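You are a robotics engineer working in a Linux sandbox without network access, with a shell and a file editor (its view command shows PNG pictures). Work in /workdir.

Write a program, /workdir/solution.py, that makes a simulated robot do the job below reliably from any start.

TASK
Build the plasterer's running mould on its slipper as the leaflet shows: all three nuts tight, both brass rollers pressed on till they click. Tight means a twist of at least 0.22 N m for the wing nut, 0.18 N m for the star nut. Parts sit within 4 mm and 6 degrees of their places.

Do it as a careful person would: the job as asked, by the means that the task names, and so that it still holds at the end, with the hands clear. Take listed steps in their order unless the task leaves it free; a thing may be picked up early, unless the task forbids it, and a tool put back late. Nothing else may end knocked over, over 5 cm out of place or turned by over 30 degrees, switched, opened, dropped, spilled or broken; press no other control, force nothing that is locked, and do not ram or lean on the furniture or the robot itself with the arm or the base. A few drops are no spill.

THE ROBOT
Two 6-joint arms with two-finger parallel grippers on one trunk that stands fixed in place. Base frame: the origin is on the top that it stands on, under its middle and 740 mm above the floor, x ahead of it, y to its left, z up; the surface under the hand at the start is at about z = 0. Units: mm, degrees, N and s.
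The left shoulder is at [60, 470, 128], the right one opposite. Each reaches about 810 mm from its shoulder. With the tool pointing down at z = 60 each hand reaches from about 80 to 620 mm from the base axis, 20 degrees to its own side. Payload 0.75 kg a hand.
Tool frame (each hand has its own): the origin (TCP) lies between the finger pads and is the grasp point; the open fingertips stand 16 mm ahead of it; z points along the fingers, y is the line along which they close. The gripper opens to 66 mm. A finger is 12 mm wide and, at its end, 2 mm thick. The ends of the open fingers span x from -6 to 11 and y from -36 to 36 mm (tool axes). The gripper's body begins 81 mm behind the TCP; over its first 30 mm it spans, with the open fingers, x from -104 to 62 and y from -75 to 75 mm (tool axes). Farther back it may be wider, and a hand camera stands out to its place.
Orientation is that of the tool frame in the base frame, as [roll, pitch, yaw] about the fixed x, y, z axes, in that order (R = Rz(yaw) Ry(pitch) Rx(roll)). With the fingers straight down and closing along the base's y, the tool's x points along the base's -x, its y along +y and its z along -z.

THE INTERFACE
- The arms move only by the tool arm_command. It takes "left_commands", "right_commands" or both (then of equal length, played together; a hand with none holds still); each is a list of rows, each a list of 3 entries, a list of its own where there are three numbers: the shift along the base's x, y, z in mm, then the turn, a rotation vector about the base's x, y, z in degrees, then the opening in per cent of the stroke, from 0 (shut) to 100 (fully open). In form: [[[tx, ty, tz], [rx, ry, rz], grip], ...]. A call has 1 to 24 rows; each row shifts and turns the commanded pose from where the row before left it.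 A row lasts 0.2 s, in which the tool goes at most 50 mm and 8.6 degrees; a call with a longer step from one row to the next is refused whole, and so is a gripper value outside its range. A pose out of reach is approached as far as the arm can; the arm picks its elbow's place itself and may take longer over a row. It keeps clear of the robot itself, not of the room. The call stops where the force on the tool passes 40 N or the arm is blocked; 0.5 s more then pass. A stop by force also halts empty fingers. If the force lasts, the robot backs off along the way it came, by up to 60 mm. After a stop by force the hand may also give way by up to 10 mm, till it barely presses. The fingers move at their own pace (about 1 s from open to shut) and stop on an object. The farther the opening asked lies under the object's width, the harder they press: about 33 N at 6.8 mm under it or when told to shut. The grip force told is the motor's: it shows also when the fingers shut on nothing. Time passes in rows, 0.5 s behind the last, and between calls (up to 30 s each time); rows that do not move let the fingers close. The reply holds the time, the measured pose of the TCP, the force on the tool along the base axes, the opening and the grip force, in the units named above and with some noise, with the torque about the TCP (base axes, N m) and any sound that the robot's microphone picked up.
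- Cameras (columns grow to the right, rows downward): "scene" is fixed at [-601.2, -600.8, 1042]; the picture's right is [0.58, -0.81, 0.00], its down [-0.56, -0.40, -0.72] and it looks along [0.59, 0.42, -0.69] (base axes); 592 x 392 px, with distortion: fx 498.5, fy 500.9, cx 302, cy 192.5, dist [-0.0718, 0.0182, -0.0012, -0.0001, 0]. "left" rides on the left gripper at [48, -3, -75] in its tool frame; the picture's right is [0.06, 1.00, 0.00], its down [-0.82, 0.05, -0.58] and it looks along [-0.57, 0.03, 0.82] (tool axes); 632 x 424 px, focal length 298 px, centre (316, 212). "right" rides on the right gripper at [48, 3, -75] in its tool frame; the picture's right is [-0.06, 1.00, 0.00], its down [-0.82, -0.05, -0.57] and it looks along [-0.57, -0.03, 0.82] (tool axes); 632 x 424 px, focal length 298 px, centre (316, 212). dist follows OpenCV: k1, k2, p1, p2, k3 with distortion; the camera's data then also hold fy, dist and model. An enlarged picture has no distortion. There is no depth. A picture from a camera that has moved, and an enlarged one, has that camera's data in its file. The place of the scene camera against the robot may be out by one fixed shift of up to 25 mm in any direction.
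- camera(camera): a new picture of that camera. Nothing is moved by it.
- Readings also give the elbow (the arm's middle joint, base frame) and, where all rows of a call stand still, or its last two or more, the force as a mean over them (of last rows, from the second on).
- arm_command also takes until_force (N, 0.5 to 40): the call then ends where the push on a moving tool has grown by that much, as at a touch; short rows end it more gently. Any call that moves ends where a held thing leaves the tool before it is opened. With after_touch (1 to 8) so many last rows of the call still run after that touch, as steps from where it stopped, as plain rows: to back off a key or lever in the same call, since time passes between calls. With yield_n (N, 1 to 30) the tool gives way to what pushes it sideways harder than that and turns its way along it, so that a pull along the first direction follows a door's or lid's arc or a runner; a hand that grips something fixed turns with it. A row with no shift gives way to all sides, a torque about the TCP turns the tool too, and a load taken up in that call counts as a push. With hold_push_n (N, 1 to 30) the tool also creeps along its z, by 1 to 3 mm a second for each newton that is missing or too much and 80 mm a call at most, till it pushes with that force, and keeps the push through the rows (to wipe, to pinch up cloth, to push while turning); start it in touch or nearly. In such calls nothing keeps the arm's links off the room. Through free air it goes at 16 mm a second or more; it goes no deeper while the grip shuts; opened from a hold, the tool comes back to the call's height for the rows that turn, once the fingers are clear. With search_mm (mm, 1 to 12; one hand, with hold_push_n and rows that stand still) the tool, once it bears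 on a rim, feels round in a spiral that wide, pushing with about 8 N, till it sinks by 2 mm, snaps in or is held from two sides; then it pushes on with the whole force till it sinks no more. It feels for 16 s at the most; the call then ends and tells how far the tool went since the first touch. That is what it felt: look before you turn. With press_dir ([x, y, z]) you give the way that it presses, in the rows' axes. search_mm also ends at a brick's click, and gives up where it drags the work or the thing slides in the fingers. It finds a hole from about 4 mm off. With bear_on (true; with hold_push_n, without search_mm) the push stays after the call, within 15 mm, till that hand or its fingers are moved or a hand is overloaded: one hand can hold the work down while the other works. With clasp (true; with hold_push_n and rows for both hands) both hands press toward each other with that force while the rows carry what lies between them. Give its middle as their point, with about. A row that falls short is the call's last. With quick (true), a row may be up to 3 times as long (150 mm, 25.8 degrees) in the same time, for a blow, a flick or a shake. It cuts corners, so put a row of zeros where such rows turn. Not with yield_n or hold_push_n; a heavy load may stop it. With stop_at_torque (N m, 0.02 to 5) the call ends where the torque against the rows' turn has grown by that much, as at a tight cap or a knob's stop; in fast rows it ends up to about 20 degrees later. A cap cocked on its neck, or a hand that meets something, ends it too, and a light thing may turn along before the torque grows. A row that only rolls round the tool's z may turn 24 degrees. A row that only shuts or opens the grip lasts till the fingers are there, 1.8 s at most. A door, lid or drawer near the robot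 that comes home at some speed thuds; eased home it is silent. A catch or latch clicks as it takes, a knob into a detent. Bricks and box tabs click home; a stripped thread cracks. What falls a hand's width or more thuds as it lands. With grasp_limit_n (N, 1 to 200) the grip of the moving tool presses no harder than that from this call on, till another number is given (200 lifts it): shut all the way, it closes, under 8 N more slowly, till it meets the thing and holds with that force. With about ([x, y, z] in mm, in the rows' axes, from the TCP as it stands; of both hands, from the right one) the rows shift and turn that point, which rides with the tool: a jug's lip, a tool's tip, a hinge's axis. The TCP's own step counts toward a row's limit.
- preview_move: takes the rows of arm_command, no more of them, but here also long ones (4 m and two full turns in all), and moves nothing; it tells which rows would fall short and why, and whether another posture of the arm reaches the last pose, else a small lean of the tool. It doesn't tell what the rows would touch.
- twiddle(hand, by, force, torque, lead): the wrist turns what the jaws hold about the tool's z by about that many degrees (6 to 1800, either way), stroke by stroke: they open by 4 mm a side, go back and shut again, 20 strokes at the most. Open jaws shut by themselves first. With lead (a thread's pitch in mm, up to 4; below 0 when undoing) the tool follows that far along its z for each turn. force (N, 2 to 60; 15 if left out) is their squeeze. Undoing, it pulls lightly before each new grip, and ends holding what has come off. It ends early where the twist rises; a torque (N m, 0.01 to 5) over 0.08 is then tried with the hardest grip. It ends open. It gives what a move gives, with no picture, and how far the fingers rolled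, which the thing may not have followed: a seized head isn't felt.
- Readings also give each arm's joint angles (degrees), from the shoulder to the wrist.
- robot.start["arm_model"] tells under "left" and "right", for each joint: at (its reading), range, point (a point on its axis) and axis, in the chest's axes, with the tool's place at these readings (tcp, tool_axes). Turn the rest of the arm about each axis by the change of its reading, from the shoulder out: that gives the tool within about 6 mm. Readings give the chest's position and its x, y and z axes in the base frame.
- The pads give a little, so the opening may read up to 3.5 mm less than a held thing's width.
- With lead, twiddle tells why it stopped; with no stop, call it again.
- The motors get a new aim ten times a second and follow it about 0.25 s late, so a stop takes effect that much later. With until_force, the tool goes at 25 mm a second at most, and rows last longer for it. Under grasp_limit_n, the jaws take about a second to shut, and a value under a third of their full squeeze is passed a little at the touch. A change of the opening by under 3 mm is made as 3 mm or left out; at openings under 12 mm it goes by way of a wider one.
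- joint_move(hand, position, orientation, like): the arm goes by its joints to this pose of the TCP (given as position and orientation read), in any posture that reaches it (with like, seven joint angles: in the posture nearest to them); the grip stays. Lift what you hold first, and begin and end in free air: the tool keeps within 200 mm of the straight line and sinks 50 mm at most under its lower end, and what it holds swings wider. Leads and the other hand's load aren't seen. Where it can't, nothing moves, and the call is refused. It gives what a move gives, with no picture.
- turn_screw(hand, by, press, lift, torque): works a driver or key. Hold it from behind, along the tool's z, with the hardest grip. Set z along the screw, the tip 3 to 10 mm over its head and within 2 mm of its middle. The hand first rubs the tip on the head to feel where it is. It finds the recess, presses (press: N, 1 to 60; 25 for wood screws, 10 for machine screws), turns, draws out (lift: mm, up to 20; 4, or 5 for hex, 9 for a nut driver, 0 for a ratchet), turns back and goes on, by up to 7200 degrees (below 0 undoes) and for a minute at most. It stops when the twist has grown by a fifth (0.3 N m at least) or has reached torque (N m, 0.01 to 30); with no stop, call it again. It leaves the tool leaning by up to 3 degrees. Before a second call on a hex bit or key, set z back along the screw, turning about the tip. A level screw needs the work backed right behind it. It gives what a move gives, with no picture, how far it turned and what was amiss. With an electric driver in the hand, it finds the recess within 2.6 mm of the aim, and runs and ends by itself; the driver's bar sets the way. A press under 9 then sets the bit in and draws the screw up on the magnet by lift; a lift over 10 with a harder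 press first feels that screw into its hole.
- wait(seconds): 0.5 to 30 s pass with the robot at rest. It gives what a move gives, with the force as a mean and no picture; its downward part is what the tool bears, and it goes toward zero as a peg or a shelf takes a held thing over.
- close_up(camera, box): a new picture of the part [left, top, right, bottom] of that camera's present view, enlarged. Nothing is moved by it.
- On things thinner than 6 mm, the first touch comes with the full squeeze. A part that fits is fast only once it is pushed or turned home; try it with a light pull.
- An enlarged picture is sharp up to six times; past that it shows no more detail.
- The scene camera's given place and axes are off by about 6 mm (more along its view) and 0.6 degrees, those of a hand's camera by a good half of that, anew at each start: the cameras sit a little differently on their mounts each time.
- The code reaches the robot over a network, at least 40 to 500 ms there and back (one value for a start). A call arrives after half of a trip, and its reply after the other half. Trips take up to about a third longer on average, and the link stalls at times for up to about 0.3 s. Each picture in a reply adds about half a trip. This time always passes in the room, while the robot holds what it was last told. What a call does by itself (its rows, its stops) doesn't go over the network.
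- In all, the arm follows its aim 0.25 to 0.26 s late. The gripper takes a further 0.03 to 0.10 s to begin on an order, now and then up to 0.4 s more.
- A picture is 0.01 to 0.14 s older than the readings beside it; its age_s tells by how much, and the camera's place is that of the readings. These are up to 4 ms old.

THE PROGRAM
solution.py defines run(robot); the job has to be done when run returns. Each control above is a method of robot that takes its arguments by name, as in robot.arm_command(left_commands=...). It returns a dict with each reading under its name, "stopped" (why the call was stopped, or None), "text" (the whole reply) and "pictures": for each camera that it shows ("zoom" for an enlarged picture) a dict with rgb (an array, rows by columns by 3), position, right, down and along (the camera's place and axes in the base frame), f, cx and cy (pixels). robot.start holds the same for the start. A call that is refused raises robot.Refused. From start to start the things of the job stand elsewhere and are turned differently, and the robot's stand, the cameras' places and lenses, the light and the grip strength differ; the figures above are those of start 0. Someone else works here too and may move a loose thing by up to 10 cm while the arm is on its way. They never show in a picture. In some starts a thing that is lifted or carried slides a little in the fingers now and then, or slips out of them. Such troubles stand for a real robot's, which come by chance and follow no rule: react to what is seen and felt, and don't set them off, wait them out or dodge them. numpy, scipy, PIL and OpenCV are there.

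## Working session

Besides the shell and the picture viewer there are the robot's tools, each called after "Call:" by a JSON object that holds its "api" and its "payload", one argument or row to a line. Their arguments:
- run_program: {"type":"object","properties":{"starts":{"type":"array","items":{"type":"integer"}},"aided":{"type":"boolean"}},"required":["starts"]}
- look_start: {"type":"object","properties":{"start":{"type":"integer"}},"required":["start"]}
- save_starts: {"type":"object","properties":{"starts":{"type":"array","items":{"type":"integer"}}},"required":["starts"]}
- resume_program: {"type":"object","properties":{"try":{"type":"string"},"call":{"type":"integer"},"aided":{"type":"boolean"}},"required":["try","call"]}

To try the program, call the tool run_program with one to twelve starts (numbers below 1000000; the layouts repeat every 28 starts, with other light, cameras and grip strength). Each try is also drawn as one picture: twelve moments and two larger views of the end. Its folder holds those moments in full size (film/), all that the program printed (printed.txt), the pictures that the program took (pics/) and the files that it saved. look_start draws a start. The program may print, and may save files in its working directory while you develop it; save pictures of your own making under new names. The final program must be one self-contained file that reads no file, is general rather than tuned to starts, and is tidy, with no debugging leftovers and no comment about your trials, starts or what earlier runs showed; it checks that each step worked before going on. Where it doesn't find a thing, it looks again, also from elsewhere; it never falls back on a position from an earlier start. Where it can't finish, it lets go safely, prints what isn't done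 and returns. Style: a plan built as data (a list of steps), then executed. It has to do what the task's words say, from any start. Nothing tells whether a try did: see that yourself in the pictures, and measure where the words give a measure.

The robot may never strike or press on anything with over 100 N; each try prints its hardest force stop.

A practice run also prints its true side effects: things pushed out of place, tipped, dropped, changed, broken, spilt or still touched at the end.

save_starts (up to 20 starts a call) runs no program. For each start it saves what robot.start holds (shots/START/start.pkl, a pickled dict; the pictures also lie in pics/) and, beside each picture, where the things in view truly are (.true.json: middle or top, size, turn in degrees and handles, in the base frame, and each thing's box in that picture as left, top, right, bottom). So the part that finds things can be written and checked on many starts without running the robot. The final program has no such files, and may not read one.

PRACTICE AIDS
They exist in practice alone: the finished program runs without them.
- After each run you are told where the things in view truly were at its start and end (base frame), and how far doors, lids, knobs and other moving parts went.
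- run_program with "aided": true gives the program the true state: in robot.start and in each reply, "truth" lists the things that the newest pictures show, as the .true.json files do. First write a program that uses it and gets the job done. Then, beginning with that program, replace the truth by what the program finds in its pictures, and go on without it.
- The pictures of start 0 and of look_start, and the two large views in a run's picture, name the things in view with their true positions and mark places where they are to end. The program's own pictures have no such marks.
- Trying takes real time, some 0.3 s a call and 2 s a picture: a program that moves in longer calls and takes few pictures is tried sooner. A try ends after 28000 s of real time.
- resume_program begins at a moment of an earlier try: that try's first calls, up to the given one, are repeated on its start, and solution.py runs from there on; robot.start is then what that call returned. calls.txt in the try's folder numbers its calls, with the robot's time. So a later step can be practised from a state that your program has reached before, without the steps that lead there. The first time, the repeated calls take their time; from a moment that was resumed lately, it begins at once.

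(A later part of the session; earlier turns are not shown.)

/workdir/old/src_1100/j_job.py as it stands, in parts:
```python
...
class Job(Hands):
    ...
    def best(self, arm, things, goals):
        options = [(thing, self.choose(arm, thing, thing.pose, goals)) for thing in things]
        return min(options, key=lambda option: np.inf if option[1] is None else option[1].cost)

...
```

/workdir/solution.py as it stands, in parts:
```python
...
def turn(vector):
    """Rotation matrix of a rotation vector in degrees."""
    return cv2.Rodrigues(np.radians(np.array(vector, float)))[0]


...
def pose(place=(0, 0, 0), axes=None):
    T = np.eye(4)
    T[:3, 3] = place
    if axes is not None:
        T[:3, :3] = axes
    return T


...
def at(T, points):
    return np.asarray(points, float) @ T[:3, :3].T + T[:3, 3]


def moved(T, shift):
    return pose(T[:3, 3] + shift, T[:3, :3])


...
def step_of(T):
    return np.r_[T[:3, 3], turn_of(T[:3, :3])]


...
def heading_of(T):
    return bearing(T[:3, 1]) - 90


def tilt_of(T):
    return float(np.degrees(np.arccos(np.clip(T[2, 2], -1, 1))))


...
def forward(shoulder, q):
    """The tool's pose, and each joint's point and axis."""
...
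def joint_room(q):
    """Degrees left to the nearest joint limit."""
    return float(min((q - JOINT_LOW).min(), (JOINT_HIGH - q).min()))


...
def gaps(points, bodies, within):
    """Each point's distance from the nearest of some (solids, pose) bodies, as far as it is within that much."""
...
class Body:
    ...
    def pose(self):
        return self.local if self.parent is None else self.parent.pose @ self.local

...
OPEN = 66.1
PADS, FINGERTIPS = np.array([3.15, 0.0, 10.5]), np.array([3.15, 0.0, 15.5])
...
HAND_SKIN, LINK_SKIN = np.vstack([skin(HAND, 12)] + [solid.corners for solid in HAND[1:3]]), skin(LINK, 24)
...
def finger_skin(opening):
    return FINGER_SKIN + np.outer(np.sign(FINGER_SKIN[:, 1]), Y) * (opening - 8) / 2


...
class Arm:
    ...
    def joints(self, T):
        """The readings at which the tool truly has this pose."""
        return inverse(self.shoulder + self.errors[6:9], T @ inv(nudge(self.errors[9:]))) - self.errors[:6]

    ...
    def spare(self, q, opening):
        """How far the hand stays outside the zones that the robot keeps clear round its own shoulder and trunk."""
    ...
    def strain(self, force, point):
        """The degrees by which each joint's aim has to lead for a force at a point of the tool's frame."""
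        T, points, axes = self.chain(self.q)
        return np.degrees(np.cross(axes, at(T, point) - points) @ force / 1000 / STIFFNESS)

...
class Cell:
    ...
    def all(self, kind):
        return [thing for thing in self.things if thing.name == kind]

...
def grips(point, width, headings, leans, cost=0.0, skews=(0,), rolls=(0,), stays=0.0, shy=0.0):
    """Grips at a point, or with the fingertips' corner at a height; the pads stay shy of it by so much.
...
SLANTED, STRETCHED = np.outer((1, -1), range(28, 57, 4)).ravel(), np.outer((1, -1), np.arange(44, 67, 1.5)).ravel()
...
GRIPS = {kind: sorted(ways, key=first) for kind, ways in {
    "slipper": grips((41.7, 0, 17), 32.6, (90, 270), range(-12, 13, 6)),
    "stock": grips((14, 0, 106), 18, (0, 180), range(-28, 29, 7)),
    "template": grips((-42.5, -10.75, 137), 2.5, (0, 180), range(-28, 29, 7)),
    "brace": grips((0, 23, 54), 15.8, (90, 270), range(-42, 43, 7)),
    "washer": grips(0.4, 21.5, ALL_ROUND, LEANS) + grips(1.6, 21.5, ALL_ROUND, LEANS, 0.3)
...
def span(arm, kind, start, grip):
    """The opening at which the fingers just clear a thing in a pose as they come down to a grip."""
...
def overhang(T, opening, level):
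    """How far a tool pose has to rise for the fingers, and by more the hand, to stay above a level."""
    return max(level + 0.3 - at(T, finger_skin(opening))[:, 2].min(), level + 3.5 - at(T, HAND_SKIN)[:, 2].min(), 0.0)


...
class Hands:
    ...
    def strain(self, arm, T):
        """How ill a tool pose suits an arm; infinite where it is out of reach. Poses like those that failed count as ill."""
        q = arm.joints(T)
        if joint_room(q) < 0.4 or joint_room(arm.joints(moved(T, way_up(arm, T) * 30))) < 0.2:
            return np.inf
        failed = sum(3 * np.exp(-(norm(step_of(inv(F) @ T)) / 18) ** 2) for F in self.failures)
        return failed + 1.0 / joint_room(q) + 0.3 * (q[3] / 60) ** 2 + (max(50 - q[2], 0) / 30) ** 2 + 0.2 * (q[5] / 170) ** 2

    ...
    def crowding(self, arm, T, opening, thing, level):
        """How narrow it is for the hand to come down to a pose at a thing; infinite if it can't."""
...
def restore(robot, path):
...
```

```bash
cd /workdir && cat src/f_cell.py; cat exp9.py; cat exp8.py
```

```text
# ---------------------------------------------------------------- the work cell

SHAPES = {"slipper": slipper_shape(), "stock": stock_shape(), "template": template_shape(), "brace": brace_shape(),
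          "washer": washer_shape(), "wing nut": wing_shape(), "star nut": star_shape(), "roller": roller_shape(),
          "tray": tray_shape(), "socket": socket_shape(), "hanger": hanger_shape(), "leaflet": leaflet_shape()}
SKINS = {kind: skin(solids, 30 if kind == "leaflet" else 7) for kind, solids in SHAPES.items()}
PAIRED = ("brace", "washer", "wing nut", "roller")
LOOSE = PAIRED + ("star nut",)
SIZE_ERROR = 0.4
NUDGED, SHOVED = (3, 3, 0.3, 0.3, 0.3, 4), (6, 6, 0.3, 0.3, 0.3, 5)
EXTENTS = {kind: np.median(np.ptp(points, axis=0)) for kind, points in SKINS.items()}
BOUNDS_AHEAD, BOUNDS_ASIDE, ELBOW_ASIDE = 616.0, 646.0, 621.0
TRUNK = (trunk_shape(), np.eye(4))


class Cell:
    """The robot among the things: looking at them, and moving between them without touching any."""

    def __init__(self, robot):
        self.robot, self.belief, self.rng = robot, Belief(), np.random.default_rng(0)
        self.left, self.right = self.arms = Arm(self, "left"), Arm(self, "right")
        self.things = [Body(self.belief, kind, solids) for kind, solids in SHAPES.items()
                       for _ in range(2 if kind in PAIRED else 1)]
        for arm in self.arms:
            self.fit(arm.view, arm, arm.fingers)

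    def all(self, kind):
        return [thing for thing in self.things if thing.name == kind]

    def one(self, kind):
        return self.all(kind)[0]

    def other(self, arm):
        return self.right if arm is self.left else self.left

    def call(self, control, **arguments):
        reply = getattr(self.robot, control)(**arguments)
        for arm in self.arms:
            arm.note(reading(reply, arm.side), reply[arm.side + "_opening"])
        return reply

    def around(self, arm, *skip):
        """The shapes of all that is in an arm's way."""
        return ([thing.shape for thing in self.things if thing.known and thing not in skip]
                + self.other(arm).shapes() + [TRUNK])

    def landmarks(self, thing):
        """The larger things near a thing, which show where a camera is."""
        return [body for body in self.things if body.name in ("slipper", "tray", "stock", "brace")
                and body is not thing and body.known and not isinstance(body.parent, Arm)
                and norm(body.pose[:3, 3] - thing.pose[:3, 3]) < 200]

    def at_hand(self, arm):
        """The loose parts that a hand may have touched."""
        return [thing for thing in self.things if thing.name in LOOSE and thing.known
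                and thing.parent is None and norm((thing.pose - arm.pose)[:3, 3]) < 150]

    # ---- looking

    def backdrop(self, arm, thing):
        """All else that an arm's camera sees besides a thing."""
        return self.around(arm, thing) + ([] if thing is arm.fingers else [arm.fingers.shape])

    def measure(self, picture, arm, thing, slack=0.0, hint=0.0, more=()):
        """Match a thing, and more solids with it, in a picture.
        A slack is covariance that widens the search, a hint is information that narrows it."""
        sight = at(inv(thing.pose), arm.camera.pose[:3, 3]) * SIZE_ERROR / EXTENTS.get(thing.name, 400)
        spread = self.belief.spread(thing, arm.camera) + slack
        spread[:3, :3] += np.outer(sight, sight)
        narrowed = np.linalg.inv(np.linalg.inv(spread) + hint)
        body = thing.solids + list(more), thing.pose
        return match(picture, arm.camera.pose, body, self.backdrop(arm, thing), narrowed, self.rng), spread

    def fit(self, picture, arm, thing, slack=None):
        """Learn a thing's pose from a picture. True if it is seen, False if it is missed, None if it is out of sight.
        With a slack it is also looked for that much farther off. A load shows the same each time, so it is learnt only twice."""
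        found, spread = self.measure(picture, arm, thing)
        if found is None or found.count < 15:
            return None
        surprise = found.step @ np.linalg.solve(spread, found.step)
        least = 0.53 if thing.name == "star nut" else 0.6
        good = found.quality >= least and surprise < min(6 + found.count / 8, 20)
        if thing.name == "slipper" and found.quality < 0.5 and found.count > 60 and thing is not arm.load:
            slack, least = SHOVED, 0.7
        if slack is not None and (not good or found.quality < 0.8):
            frame = arm.pivot() if thing is arm.load else pose(thing.pose[:3, 3])
            wider, wide = self.measure(picture, arm, thing, thing.doubt(slack, frame))
            if (wider is not None and wider.count >= 15 and wider.quality >= least
                    and wider.quality * wider.count > (1.15 if good else 0.9) * found.quality * found.count):
                thing.loosen(slack, frame)
                found, spread, good = wider, wide, True
        if good and (thing is not arm.load or thing.looks < 2):
            self.belief.learn(thing, arm.camera, spread, found)
            thing.looks += 1
        return good

    def frame(self, arm, points):
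        """The box of a hand camera's view round some points; None where enlarging would gain little."""
        p = at(inv(arm.camera.pose), points)
        size = arm.view.size.astype(float)
        pixels = arm.view.project(arm.camera.pose, points)[0]
        share = max((np.ptp(pixels, axis=0) / size).max() * 1.25, arm.view.f / np.median(p[:, 2]) / 5.5, 1 / 6)
        if share > 0.8 or p[:, 2].min() < 20:
            return None
        middle = np.clip((pixels.min(0) + pixels.max(0)) / 2, size * share / 2, size * (1 - share / 2))
        return [int(v) for v in np.r_[middle - size * share / 2, middle + size * share / 2]]

    def look(self, arm, things, points=None, slacks={}):
        """Take a picture, enlarged round the points if given, and fit the things in it: the sure and plain ones first."""
        picture = arm.snap(None if points is None else self.frame(arm, points))

        def rank(thing):
            return thing in slacks, -len(Outline(picture, arm.camera.pose, thing.shape, self.backdrop(arm, thing), 12).points)

        things = sorted((thing for thing in things if thing.known), key=rank)
        return {thing: self.fit(picture, arm, thing, slacks.get(thing)) for thing in things}

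    # ---- keeping clear

    def room(self, arm, path, obstacles, opening=None, load=None, within=25.0, floor=0.0):
        """The least gaps that an arm keeps along joint readings: of fingers and load, of the rest, and to its zones."""
        opening = arm.opening if opening is None else opening
        tips = np.vstack([finger_skin(opening)] + ([] if load is None else [load]))
        poses = [arm.links(q) for q in path]
        groups = (np.vstack([at(p[0], tips) for p in poses]),
                  np.vstack([at(p[0], HAND_SKIN) for p in poses] + [at(p[1], LINK_SKIN) for p in poses]))
        fingers, rest = (min(gaps(points, obstacles, within).min(), points[:, 2].min() - floor) for points in groups)
        swing, lift = np.radians(np.array(path)[:, :2].T)
        elbow = arm.shoulder[1] + UPPER_ARM[2] * np.sin(lift) * np.sin(swing)
        walls = min(BOUNDS_AHEAD - groups[1][:, 0].max(), BOUNDS_ASIDE - np.abs(groups[1][:, 1]).max(), ELBOW_ASIDE - np.abs(elbow).max())
        return np.array([fingers, min(rest, walls), 9 + min(arm.spare(q, opening) for q in path)])

    def sweep(self, arm, a, b):
        count = int(np.abs((b - a) * (9, 9, 6, 5, 5, 2)).sum() / 14) + 2
        return np.linspace(a, b, count)

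    def raised(self, arm, q):
        """Ways of getting higher from a posture: straight up, or by the shoulder alone."""
        T, ways = arm.chain(q)[0], [(0.0, q)]
        for rise in (25, 50, 80, 115, 155, 200, 260):
            up = arm.joints(moved(T, Z * rise))
            if joint_room(up) > -0.1 and np.abs(up - q).max() < 75:
                ways.append((rise, up))
            swung = q - np.eye(6)[1] * np.degrees(rise / max(norm(T[:2, 3] - arm.shoulder[:2]), 200))
            if joint_room(swung) > -0.1:
                ways.append((1.3 * rise + 10, swung))
        return ways

    def route(self, arm, goal):
        """Joint readings that lead to the goal clear of everything, as low as can be; None if there are none."""
        obstacles = self.around(arm, arm.load)
        load = None if arm.load is None else at(arm.load.local, SKINS[arm.load.name])
        start = np.clip(arm.q, JOINT_LOW, JOINT_HIGH)
        wanted = np.array([14.0, 16.0, 20.0])
        ends = [np.minimum(self.room(arm, [q], obstacles, load=load) - 1.5, wanted) for q in (start, goal)]
        known = {}

        def clear(a, b, least):
            key = (a.tobytes(), b.tobytes(), least.tobytes())
            if key not in known:
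                steps = self.sweep(arm, a, b)
                known[key] = all((self.room(arm, steps[k::4], obstacles, load=load, within=16) >= least).all()
                                 for k in (2, 0, 1, 3) if len(steps) > k)
            return known[key]

        pairs = sorted(((ra + rb, a, b) for ra, a in self.raised(arm, start) for rb, b in self.raised(arm, goal)),
                       key=lambda pair: pair[0])
        for margin in (wanted, 0.4 * wanted):
            for rise, a, b in pairs:
                least = np.minimum(margin, np.minimum(ends[0] if a is start else margin, ends[1] if b is goal else margin))
                if norm((b - a) * (9, 9, 6, 5, 5, 2)) > 90:
                    least = np.maximum(least, 0.6 * margin)
                if clear(start, a, np.minimum(ends[0], margin)) and clear(b, goal, np.minimum(ends[1], margin)) and clear(a, b, least):
                    return [a, b, goal]
        for _ in range(150):
            _, a, b = pairs[self.rng.integers(len(pairs))]
            via = np.clip((a + b) / 2 + self.rng.normal(size=6) * (15, 15, 20, 25, 25, 25) - (0, 12, 0, 0, 0, 0), JOINT_LOW, JOINT_HIGH)
            least = np.minimum(0.5 * wanted, np.minimum(*ends))
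            if all(clear(p, q, least) for p, q in ((start, a), (b, goal), (a, via), (via, b))):
                return [a, via, b, goal]
        return None

    def travel(self, arm, T):
        goal = np.clip(arm.joints(T), JOINT_LOW, JOINT_HIGH)
        path = self.route(arm, goal)
        if path is None and not self.parked(self.other(arm)):
            self.park(self.other(arm))
            path = self.route(arm, goal)
        if path is None:
            raise Trouble("the %s arm has no clear way" % arm.side)
        reply = arm.follow(path)
        if reply["stopped"] or norm(arm.pose[:3, 3] - T[:3, 3]) > 25:
            raise Trouble("the %s arm was held up on its way" % arm.side, *self.at_hand(arm))

    def home(self, arm):
        return pose((330, 400 * arm.sign, 300), downward(-30 * arm.sign))

    def parked(self, arm):
        return norm(arm.pose[:3, 3] - self.home(arm)[:3, 3]) < 40

    def park(self, arm):
        if not self.parked(arm):
            path = self.route(arm, arm.joints(self.home(arm)))
            if path is None:
                raise Trouble("the %s arm can't get out of the way" % arm.side)
            arm.follow(path)

    def reaches(self, arm, T, margin=1.5):
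        """Whether the robot itself, coming from the open, finds a pose clear of its own body with a margin to spare."""
        q = arm.joints(T)
        if arm.spare(q, arm.opening) > 16.5 + margin:
            return True
        sag, play = give(q)
        aim = q + sag + play * np.sign(q - arm.joints(moved(T, Z * 5)))
        via = np.r_[arm.joints(self.home(arm))[:3], (arm.aim + aim)[3:] / 2]
        back = np.clip(arm.joints(moved(T @ pose(-Z * 30), Z * 15)), JOINT_LOW, JOINT_HIGH)
        poses = [forward(arm.shoulder, a)[0] for a in (*np.linspace(arm.aim, via, 3), *np.linspace(via, back, 4)[1:], aim)]
        poses[-1] = moved(poses[-1], arm.inwards(poses[-1]) * margin)
        rows = [[[float(v) for v in B[:3, 3] - A[:3, 3]], [float(v) for v in turn_of(B[:3, :3] @ A[:3, :3].T)], 100.0]
                for A, B in zip(poses, poses[1:])]
        return str(len(rows)) not in self.robot.preview_move(**{arm.side + "_commands": rows})["text"].split("(")[0]

    def viewpoints(self, arm, points, distance, slopes=(25, 40, 55, 70, 85), liking=lambda ray: 0.0):
        """Tool poses from which a hand's camera sees some points, the best first."""
        points = np.atleast_2d(points)
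        middle, obstacles, rated = points.mean(0), self.around(arm, arm.load), []
        for heading in range(0, 360, 15):
            for slope in slopes:
                ray = turn(Z * heading) @ turn(Y * slope) @ X
                for far in (distance, 1.3 * distance):
                    for axes, cost in ((downward(heading, slope - 55), 0.0), (downward(heading + 180, 125 - slope), 0.3)):
                        T = pose(middle - far * ray - axes @ arm.camera.local[:3, 3], axes)
                        q = arm.joints(T)
                        if joint_room(q) > 1 and q[2] > 30 and T[2, 3] > 35:
                            cost += far / distance + np.abs(q - arm.q).max() / 300 + abs(q[3]) / 150 - liking(ray)
                            rated.append((cost, len(rated), T, q))
        best = []
        for cost, _, T, q in sorted(rated)[:90]:
            eye = at(T, arm.camera.local[:3, 3])
            depth = cast(obstacles + [(arm.fingers.solids, T)], eye, unit(points - eye))[0]
            hidden = (depth < np.linalg.norm(points - eye, axis=1) - 14).mean()
            if hidden < 0.7 and self.room(arm, [q], obstacles).min() >= 20:
                best.append((cost + 4 * hidden, len(best), T))
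            if len(best) >= 12:
                break
        return [T for _, _, T in sorted(best)]

    def go_and_see(self, arm, points, distance, **wishes):
        for T in self.viewpoints(arm, points, distance, **wishes)[:4]:
            if self.route(arm, arm.joints(T)) is not None and self.reaches(arm, T):
                self.travel(arm, T)
                arm.pause(2)
                return True
        return False
import json
class Late(BaseException): pass
T0=time.time()
_call=Cell.call
def call(self,*a,**k):
    if time.time()-T0>4150: raise Late()
    return _call(self,*a,**k)
Cell.call=call
_wr=Job.within_reach
def within_reach(self,kind,arm):
    if time.time()-T0>4150: raise Late()
    ths=self.loose(kind)
    log('REACH',kind,[(step_of(t.pose).round(),round(tilt_of(t.pose))) for t in ths],[(np.round(t['centre']),t['tilt']) for t in STATE['truth'] or [] if kind in t['name']])
    if DROP.get('left',0)>0 and not any(tilt_of(t.pose)>50 for t in ths): DROP['on']=True;DROP['left']-=1
    return _wr(self,kind,arm)
Job.within_reach=within_reach
def run(robot):
    robot=Counted(robot);J=Job(Cell(robot));pos=np.array(robot.start['pictures']['left']['position'])
    full=any(norm(np.array(json.load(open('/workdir/runs/035_start%d/pics/000_left.json'%s))['position'])-pos)<.05 for s in (65,68,90))
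    plan=[(p,0) for p in PLAN] if full else [(PLAN[0],0),(PLAN[1],0),(PLAN[3],2),(PLAN[4],2),(PLAN[6],1),(PLAN[8],2),(PLAN[12],1),(PLAN[13],1),(PLAN[15],2),(PLAN[16],0),(PLAN[-1],0)]
    res=[]
    try:
        for n,(step,drops) in enumerate(plan):
            if not full and (step[1] in('template','star nut') and ('stock',1) not in J.fitted or step[0]=='press' and ('roller',1) not in J.fitted): continue
            DROP['on']=False;DROP['left']=drops
            log('STEP',n,*step,'real %.0f'%(time.time()-T0))
            ok=J.attempt(*step);J.memo={};J.n=n+1;checkpoint(J,n+1)
            if not ok:
                res.append(step[:2])
                if full: break
    except Late: res.append('late')
    except Exception: log(traceback.format_exc());print(traceback.format_exc()[-400:])
    finish();print('full' if full else 'short','failed',res,'real %.0f'%(time.time()-T0),'sim %.0f'%STATE['time'])
print=lambda *a,_p=print,**k: (log('PRINT',*a) if len(a)==1 and '): ' in a[0][:30] else _p(*a,**k))
def truth_of(kind):
    return [t for t in STATE['truth'] or [] if kind in t['name']]
def record(J,arm,thing,tag):
    c=J.cell;spot=thing.pose[:3,3]*(1,1,0)+Z*15;thing.lose();out=[]
    arm.set_grip(OPEN);c.park(c.other(arm))
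    prev=None
    for k in range(2):
        for T in c.viewpoints(arm,spot+np.array([[0,0,0],[30,0,0],[0,30,0],[-30,0,0],[0,-30,0]]),270,slopes=(55,70,85),liking=lambda ray:0 if prev is None else -2*ray@prev)[:4]:
            if c.route(arm,arm.joints(T)) is not None and c.reaches(arm,T): break
        else: continue
        c.travel(arm,T);arm.pause(2);prev=unit((spot-arm.camera.pose[:3,3])*(1,1,0))
        for zoom in (0,1):
            near=sorted(truth_of(thing.name),key=lambda t:norm(np.array(t['centre'])-spot))
            if zoom and near: spot=np.array(near[0]['centre'],float)
            if zoom and thing.name not in SYMMETRY: continue
            pic=arm.snap(c.frame(arm,spot+np.vstack([np.eye(3),-np.eye(3)])*(70,70,20)) if zoom else None)
            for t in c.landmarks(thing): c.fit(pic,arm,t)
            r=c.robot;c.robot=None;J.memo={}
            pickle.dump(dict(J=J,side=arm.side,raw=STATE['raw'],truth=STATE['truth'],kind=thing.name,k=c.things.index(thing),zoom=zoom),open('drop_%04d.pkl'%STATE['calls'],'wb'));c.robot=r
    log('LANDED',thing.name,[(t['centre'],t['yaw'],t['tilt']) for t in near[:1]])
def drop(J,kind,side):
    arm=getattr(J.cell,side);J.memo={};DROP['on']=True
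    if not [t for t in J.cell.all(kind) if t.known and t not in J.fitted.values()]: return
    try: J.fit(kind,arm);log('no drop',kind)
    except Trouble as t:
        log('TROUBLE',t)
        if 'slipped' in str(t):
            th=t.lost[0];a=min(J.cell.arms,key=lambda a:norm((a.pose-th.pose)[:3,3]));a.line(moved(a.pose,Z*40));record(J,a,th,kind)
        else:
            try: J.recover([],lambda h:False)
            except Trouble: pass
    DROP['on']=False
def pinch_test(J):
    c=J.cell;arm=c.left
    th=max(c.all('roller'),key=lambda t:t.pose[0,3]);J.move_to([arm],[th],None,[flat(270,330,0,a) for a in ALL_ROUND],np.inf)
    keep=GRIPS['roller']
    for shy in (9,11,13):
        GRIPS['roller']=grips(12.0,23,ALL_ROUND,(-58,58),0,shy=shy);J.memo={}
        try: log('SHY',shy,J.move_to([arm],[th],None,[flat(270+(shy-11)*10,300,0,a) for a in ALL_ROUND],np.inf) is not None)
        except Trouble as t: log('SHY',shy,t);J.recover(t.lost,lambda h:False)
    GRIPS['roller']=keep
def j1_probe(J):
    c=J.cell;A=c.left;c.travel(A,pose((190,150,330),downward(-70)))
    for q in ([0,-20,100,0,90,0],[0,20,90,0,60,0],[0,-60,130,0,40,0],[0,45,40,0,60,0],[0,30,90,-40,70,90],[0,-40,90,0,110,0]):
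        res=[]
        for j1 in (-75.5,-77.5,-82,-90):
            q=np.array(q,float);q[0]=j1;P=[forward(A.shoulder,a)[0] for a in np.linspace(A.aim,q,7)]
            t=c.robot.preview_move(left_commands=[[[float(v) for v in B[:3,3]-U[:3,3]],[float(v) for v in turn_of(B[:3,:3]@U[:3,:3].T)],100.] for U,B in zip(P,P[1:])])['text'];res.append('6' not in t.split('(')[0])
        log('J1',q,res,t[:300])
def run(robot):
    robot=Counted(robot);t0=time.time();J=Job(Cell(robot));J.scout.find=lambda *a,_f=J.scout.find,**k:None
    del J.scout.find
    try:
        J.attempt(*PLAN[0]);J.attempt(*PLAN[1])
        peg=any(t.pose[2,3]>17 and tilt_of(t.pose)<5 and t.pose[1,3]<-300 for t in J.cell.all('washer'))
        Scout.find=lambda *a,**k:None
        if peg:
            for step in PLAN[2:8]: log('STEP',*step,J.attempt(*step))
            todo=[('wing nut','right'),('wing nut','left'),('template','left'),('star nut','left'),('roller','left'),('roller','right')]
        else:
            if np.mean(robot.start['pictures']['left']['rgb'])%2<1: pinch_test(J)
            else: j1_probe(J)
            todo=[('stock','left'),('brace','right'),('brace','left'),('washer','right'),('wing nut','right'),('wing nut','left'),('template','left'),('star nut','left'),('roller','left'),('roller','right')]
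        for kind,side in todo:
            try: drop(J,kind,side)
            except (Trouble,robot.Refused) as t: log('skip',t)
    except Exception: log(traceback.format_exc());print(traceback.format_exc()[-400:])
    finish();print('real %.0f'%(time.time()-t0),'sim %.0f'%STATE['time'])
```

```bash
cd /workdir && cat t76.py; cat dry.py | head -70; grep -n "FAILED\|STEP\|CHECK" runs/048_start214/log.txt | head -8; head -40 runs/048_start214/calls.txt | tail -14; sed -n 1,141p src/a_geom.py | grep -n "JOINT_\|def \|^[A-Z]" 
```

```text
import sys,builtins,pickle,numpy as np,time
src=open('solution.py').read();exec(src)
J=restore(None,'/workdir/runs/048_start26/ck_0235.pkl');c=J.cell;arm=c.right
washer=min(c.all('washer'),key=lambda t:t.pose[1,3])
top=at(washer.pose,Z*5);level=J.footing(washer,washer.pose);obstacles=J.obstacles(washer,level);print(level,top,c.one('tray').pose[:3,3])
for heading in range(0,360,15):
    ray=turn(Z*heading)@X
    end=J.scout.stances(washer,np.array([[*(top+15*ray)[:2],0,0]]))[0]
    if ray[0]<-.3: continue
    print(heading,step_of(end),'%.2f'%(ray@arm.inwards(end)),gaps(at(end,[0*Z])+6*ray,obstacles,12).min())
    for g in grips(0,0,(heading-90,heading+90),(-52,-45,45,52)):
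        out=[]
        for far,deep in ((11,2),(18,7)):
            T=pose(top+far*ray-Z*deep)@g.pose;out+=[J.strain(arm,T),J.crowding(arm,T,0,washer,level),arm.spare(arm.joints(T),0),gaps(at(T,finger_skin(0)),obstacles,10).min()]
        if out[0]<np.inf: print('   ',np.array(out))
# dry run of the plan with an ideal robot and no pictures: dry.py layout... (>=100: random layouts)
exec(open('off.py').read())
import time,traceback,copy
src=open('/workdir/devhooks.py').read();exec(src[src.index('def from_truth'):src.index('def checkpoint')],globals())
V=os.environ.get('V')
def log(*a):
    if V or a[0] in('move','shift','drag','TROUBLE','press','window'):
        if a[0]=='move': OUT.append('%s %.1f'%(a[1][:4],a[3]))
        elif a[0]=='shift': OUT.append('[%s %s>%d,%d,%d %.1f]'%(a[1][0],a[2][:4],*a[3],a[5]))
        elif a[0]=='drag': OUT.append('[DRAG %d,%d>%d,%d>%d,%d %.0f %.1f]'%(*a[1][:2],*a[2][:2],*a[3][:2],a[4],a[5]))
        elif a[0]=='TROUBLE': OUT.append('!!%s'%a[1])
        elif a[0]=='press': OUT.append('press %.1f'%a[1][0])
        elif a[0]=='window': OUT.append('w%d'%(a[2]-a[1]))
        if V: print(*a)
class Refused(Exception): pass
LIM=float(os.environ.get('LIM',5.5))
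_s=open('t33.py').read();exec(_s[_s.index('Ts,op='):_s.index("if __name__")].replace(';print((al/np.diag(Ki)).std())',''))
NP=[0]
def reaches(s,a,T,m=1.5):
    q=a.joints(T);sp=a.spare(q,a.opening)
    if sp>16.5+m: return True
    NP[0]+=1
    if a.side=='right':
        U=forward(sh,q)[0];f,r=feat(U,a.opening);k=np.exp(-((F-f)**2).sum(-1)/2/l**2)*400
        if np.sqrt(max(400-k@Ki@k,0))<6 and U[2,3]<45: return margin(U,a.opening)>m
    return sp>LIM+m-1.5
Cell.reaches=reaches
Cell.look=lambda s,arm,things,points=None,slacks={}: {t:True for t in things if t.known}
Cell.fit=lambda *a,**k: True
Scout.find=lambda s,*a,**k: [setattr(t,"placed",True) for t in s.cell.things if t.upset]
Scout.survey=lambda s: [s.cell.park(a) for a in s.cell.arms]
def follow(s,path,pace=30,free=True,**o):
    s.q=np.array(path[-1]);s.aim=s.q.copy();s.read=forward(s.shoulder,s.q)[0];return {'stopped':None,'text':'snap',s.side+'_force':[0,0,0]}
Arm.follow=follow
Arm.pause=lambda s,*a,**k: {'stopped':None,'text':'',s.side+'_torque':[0,0,.6]}
def set_grip(s,w,**k):
    s.grip=w;s.opening=w or getattr(s,'expect',0);s.expect=0;s.fingers.solids=finger_shape(s.opening)
Arm.set_grip=set_grip
def roll(s,by,rate=0,**k):
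    s.follow([s.q+np.eye(6)[5]*(2 if k else by)]);return dict(stopped=True)
Arm.roll=roll
_ap=Hands.approach
def ap(s,arm,thing,local,opening):
    _ap(s,arm,thing,local,opening);arm.expect=[g.width for g in GRIPS[thing.name]+RIGHTING.get(thing.name,[]) if g.pose is local][0] if opening else 0
Hands.approach=ap
_t=Job.tighten
def tighten(s,kind,arm):
    n=s.fitted[kind,arm.sign];n.local[2,3]=THREADS[kind].bottom;_t(s,kind,arm)
Job.tighten=tighten
TR=[json.load(open(f'/workdir/shots/{s}/pics/000_scene.true.json'))['things'] for s in range(26)]
for s in range(26):
    for k in ('left','right'):
        for t in json.load(open(f'/workdir/shots/{s}/pics/000_{k}.true.json'))['things']:
            if not any(u['name']==t['name'] and u['centre']==t['centre'] for u in TR[s]): TR[s].append(t)
    if sum('washer' in t['name'] for t in TR[s])<2: TR[s].append(dict(name='washer',centre=[12,-340,21],yaw=0,tilt=0))
print=lambda *a,_p=print,**k: None if len(a)==1 and not V else _p(*a,**k)
def layout(s):
    class Rb: start=pickle.load(open(f'/workdir/shots/0/start.pkl','rb'))
    Rb.Refused=Refused
    r=np.random.default_rng(s)
    while True:
        c=Cell(Rb)
        if s<100: from_truth(c,TR[s]);return c
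        d=[]
        for names in (('slipper',),('leaflet',),('brace',),('washer',),('wing',),('roller',),('star',)):
            d+=[copy.deepcopy(t) for t in TR[r.integers(26)] if any(n in t['name'] for n in names)]
        for t in d:
            if 'washer' in t['name']:
                if t['centre'][2]<20:
                    peg=np.array([12,-260 if t['centre'][1]>-300 else -340]);v=np.array(t['centre'][:2])-peg;a=r.uniform(0,6.28)
3:[0 0s] STEP 0 survey things left real 6
235:[31 117s] CHECKPOINT 1
236:[31 117s] STEP 1 centre slipper left real 437
245:[53 146s] CHECKPOINT 2
246:[53 146s] STEP 2 hand_over brace left real 471
264:[77 183s] CHECKPOINT 3
265:[77 183s] STEP 3 fit stock left real 514
290:[113 229s] CHECKPOINT 4
27 110.0 s close_up
28 116.0 s arm_command
29 117.1 s arm_command
30 117.3 s camera
31 118.2 s close_up
32 120.7 s arm_command
33 125.0 s arm_command
34 125.9 s arm_command
35 126.1 s camera
36 127.5 s arm_command
37 129.1 s arm_command
38 129.3 s camera
39 130.6 s arm_command
40 131.5 s arm_command
10:X, Y, Z = np.eye(3)
16:def turn(vector):
21:def turn_of(matrix):
26:def pose(place=(0, 0, 0), axes=None):
34:def flat(x, y, z=0.0, heading=0.0):
39:def inv(T):
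43:def at(T, points):
47:def moved(T, shift):
51:def nudge(step):
56:def step_of(T):
60:def blend(A, B, share):
65:def norm(v):
69:def unit(v):
73:def wrap(angle, period=360.0):
77:def bearing(v):
81:def heading_of(T):
85:def tilt_of(T):
89:def downward(heading, lean=0.0, roll=0.0):
95:def twists(T):
107:UPPER_ARM = np.array([60.0, 0.0, 300.0])
108:FOREARM, HAND_LENGTH = 300.0, 199.7
109:JOINT_LOW = np.array([-76.4, -98.0, 20.0, -170.0, 8.0, -171.0])
110:JOINT_HIGH = np.array([76.4, 66.0, 174.0, 170.0, 123.0, 171.0])
113:def forward(shoulder, q):
126:def inverse(shoulder, T):
139:def joint_room(q):
141:    return float(min((q - JOINT_LOW).min(), (JOINT_HIGH - q).min()))
```

```bash
mkdir -p /tmp/w && cd /tmp/w && cp /workdir/solution.py . && cat > /workdir/t77.py <<'EOF'
import sys,builtins,pickle,numpy as np,time
src=open('solution.py').read();exec(src)
J=restore(None,'/workdir/runs/048_start214/ck_1089.pkl');c=J.cell;arm=c.left
th=min(c.all('roller'),key=lambda t:t.pose[0,3]);print(step_of(th.pose),arm.errors)
J.memo={}
def pinchspare(T0):
    out=[]
    for g in GRIPS['roller']:
        T=T0@g.pose
        if J.strain(arm,T)<np.inf:
            op=min(span(arm,'roller',T0,g)+4,OPEN)
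            if J.crowding(arm,T,op,th,0.0)<np.inf: out.append((round(arm.spare(arm.joints(T),op),1),round(g.cost,1)))
    return [max([o for o in out if o[1]<lim],default=None) for lim in (5,8,11,99)]
print('here',pinchspare(th.pose))
for h in (90,105,120,135,150):
    print(h,[pinchspare(moved(th.pose,turn(Z*h)@X*f)) for f in (8,16)])
mid=th.pose[:3,3]
for h in range(75,181,15):
    ray=turn(Z*h)@X;best=[]
    for g in grips(0,0,range(0,360,5),STRETCHED):
      for z in (6,12):
        pts=[mid-ray*17+Z*z,mid+ray*(14-12)+Z*z];P=[pose(p)@g.pose for p in pts]
        if all(J.strain(arm,T)<np.inf and J.crowding(arm,T,0,th,0.0)<np.inf for T in P):
            best.append((round(min(arm.spare(arm.joints(T),0) for T in P),1),round(gaps(at(P[0],finger_skin(0)),[th.shape],6).min(),1),z,round(g.cost,1),round(heading_of(P[0])),round(tilt_of(P[0]))))
    print(h,sorted([b for b in best if b[1]>1])[::-1][:3])
EOF
time python3 /workdir/t77.py
```

```text
[-35.26  75.43  -0.    -0.    -0.    49.95] [-1.65  0.63 -0.19  4.87 -0.9  -1.26  0.19 -1.63  0.51 -0.08  0.21  0.31  0.05  0.14 -0.04]
here [None, (-6.7, np.float64(6.0)), (-4.9, np.float64(9.0)), (-3.1, np.float64(12.7))]
90 [[(-1.2, np.float64(4.1)), (1.2, np.float64(6.0)), (3.0, np.float64(8.8)), (4.8, np.float64(12.7))], [(6.7, np.float64(4.1)), (9.1, np.float64(5.8)), (10.9, np.float64(8.7)), (14.6, np.float64(13.3))]]
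105 [[(-1.4, np.float64(4.3)), (0.9, np.float64(6.1)), (2.7, np.float64(8.8)), (4.5, np.float64(12.7))], [(6.4, np.float64(4.3)), (8.6, np.float64(6.0)), (10.4, np.float64(8.8)), (12.1, np.float64(12.7))]]
120 [[(-5.5, np.float64(4.0)), (0.2, np.float64(6.1)), (1.9, np.float64(9.0)), (3.6, np.float64(13.0))], [(1.1, np.float64(4.1)), (7.2, np.float64(6.3)), (8.8, np.float64(9.1)), (10.5, np.float64(13.0))]]
135 [[(-6.9, np.float64(4.1)), (-1.1, np.float64(6.3)), (0.6, np.float64(9.3)), (2.3, np.float64(13.1))], [None, (0.4, np.float64(6.1)), (6.5, np.float64(9.3)), (8.1, np.float64(13.1))]]
150 [[None, (-6.7, np.float64(6.0)), (-0.9, np.float64(9.1)), (0.7, np.float64(13.1))], [None, (-2.9, np.float64(6.3)), (-1.2, np.float64(9.1)), (-0.1, np.float64(13.0))]]
75 []
90 []
105 []
120 []
135 []
150 [(-6.5, np.float64(1.8), 12, np.float64(3.4), -150, 115)]
165 []
180 []
real	0m20.029s
user	0m20.085s
sys	0m0.092s
```

```bash
cd /tmp/w && cat > /workdir/t78.py <<'EOF'
import sys,builtins,pickle,numpy as np,time
src=open('solution.py').read();exec(src)
J=restore(None,'/workdir/runs/048_start214/ck_1089.pkl');c=J.cell;arm=c.left
th=min(c.all('roller'),key=lambda t:t.pose[0,3]);print(step_of(th.pose))
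J.memo={};T0=th.pose;mid=T0[:3,3]
def parts(T,op):
    U=forward(arm.shoulder,arm.joints(T))[0];m,r=arm.zones[1];o=[]
    for P in (finger_skin(op),HAND_SKIN):
        x,y,z=(at(U,P)-m).T;o.append(round(float(np.sqrt((x**2+y**2+(1.33*z.clip(0))**2).min())-r),1))
    return o
H=[h for h in range(0,360,4)]
for shy in (0,5,8):
  for roll in (0,10,20,30,40):
    out=[]
    for g in grips((0,0,12),23,H,np.outer((1,-1),np.arange(40,68,3)).ravel(),rolls=(roll,-roll),shy=shy):
        T=T0@g.pose
        q=arm.joints(T)
        if joint_room(q)>.4 and J.strain(arm,T)<np.inf:
            op=min(span(arm,'roller',T0,g)+4,OPEN)
            if overhang(T,op,0)<.6: out.append((round(arm.spare(q,op),1),parts(T,op),round(op,1),round(heading_of(T)),180-round(tilt_of(T)),round(J.crowding(arm,T,op,th,0.0),1)))
    print('pinch',shy,roll,sorted(out)[::-1][:2],flush=True)
for h in range(90,181,30):
    ray=turn(Z*h)@X;best=[]
    for g in grips((0,0,0),0,range(0,360,6),np.outer((1,-1),np.arange(40,72,4)).ravel(),rolls=(-60,-45,-30,-15,0,15,30,45,60)):
        g=g._replace(pose=g.pose@pose(PADS-FINGERTIPS))
        P=[pose(p)@g.pose for p in [mid-ray*18+Z*10,mid+ray*(14-13)+Z*10]]
        if all(joint_room(arm.joints(T))>.4 and overhang(T,0,0)<.6 for T in P):
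            best.append((round(min(arm.spare(arm.joints(T),0) for T in P),1),parts(P[0],0),round(gaps(at(P[0],finger_skin(0)),[th.shape],6).min(),1),round(heading_of(P[0])),180-round(tilt_of(P[0])),round(np.degrees(np.arcsin(P[0][2,1])))))
    print('push',h,sorted([b for b in best if b[2]>1])[::-1][:3],flush=True)
EOF
time python3 /workdir/t78.py 2>&1 | sed 's/np.float64//g'
```

```text
[-35.26  75.43  -0.    -0.    -0.    49.95]
pinch 0 0 [(-10.4, [-10.4, 37.4], (27.7), -154, 61, inf), (-10.4, [-10.4, 37.4], (27.7), -154, 61, inf)]
pinch 0 10 [(-13.2, [-13.2, 26.0], (29.0), -166, 59, inf), (-15.3, [-15.3, 21.0], (29.1), -170, 59, inf)]
pinch 0 20 [(-11.5, [-11.5, 31.1], (30.0), -165, 60, inf), (-13.5, [-13.5, 26.0], (29.9), -169, 60, inf)]
pinch 0 30 [(-13.4, [-13.4, 31.0], (32.3), -169, 60, inf), (-14.4, [-14.4, 33.3], (32.3), -147, 60, inf)]
pinch 0 40 []
pinch 5 0 [(-6.9, [-6.9, 46.9], (28.2), -150, 61, (4.6)), (-6.9, [-6.9, 46.9], (28.2), -150, 61, (4.6))]
pinch 5 10 [(-8.7, [-8.7, 41.3], (30.2), -151, 59, (2.3)), (-9.8, [-9.8, 40.5], (30.5), -158, 59, inf)]
pinch 5 20 [(-9.2, [-9.2, 42.4], (33.7), -147, 60, inf), (-10.3, [-10.3, 45.1], (33.8), -157, 60, inf)]
pinch 5 30 [(-9.3, [-9.3, 42.0], (36.5), -143, 60, inf), (-13.2, [-13.2, 44.6], (36.6), -161, 60, inf)]
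pinch 5 40 []
pinch 8 0 [(-4.6, [-4.6, 54.7], (28.2), -146, 61, (4.5)), (-4.6, [-4.6, 54.7], (28.2), -146, 61, (4.5))]
pinch 8 10 [(-6.8, [-6.8, 44.1], (30.3), -151, 59, (2.2)), (-7.3, [-7.3, 48.0], (30.1), -154, 59, (2.2))]
pinch 8 20 [(-5.0, [-5.0, 50.1], (33.7), -143, 60, (5.7)), (-7.0, [-7.0, 42.9], (33.8), -147, 57, (1.6))]
pinch 8 30 []
pinch 8 40 []
push 90 []
push 120 [(-12.3, [-12.3, 39.6], (2.8), -156, 60, 0), (-12.4, [-12.4, 31.7], (1.9), -167, 57, 8), (-14.4, [-14.4, 33.7], (2.8), -162, 60, 0)]
push 150 [(-5.4, [-5.4, 40.4], (2.5), -167, 57, 8), (-5.5, [-5.5, 47.8], (3.2), -156, 60, 0), (-5.7, [-5.7, 38.2], (1.7), -174, 58, 18)]
push 180 [(2.7, [3.5, 53.8], (1.5), -156, 60, 0), (2.1, [3.5, 45.6], (1.6), -167, 57, 8), (1.2, [3.4, 45.9], (1.4), -174, 58, 18)]
real	0m19.031s
user	0m19.142s
sys	0m0.060s
```

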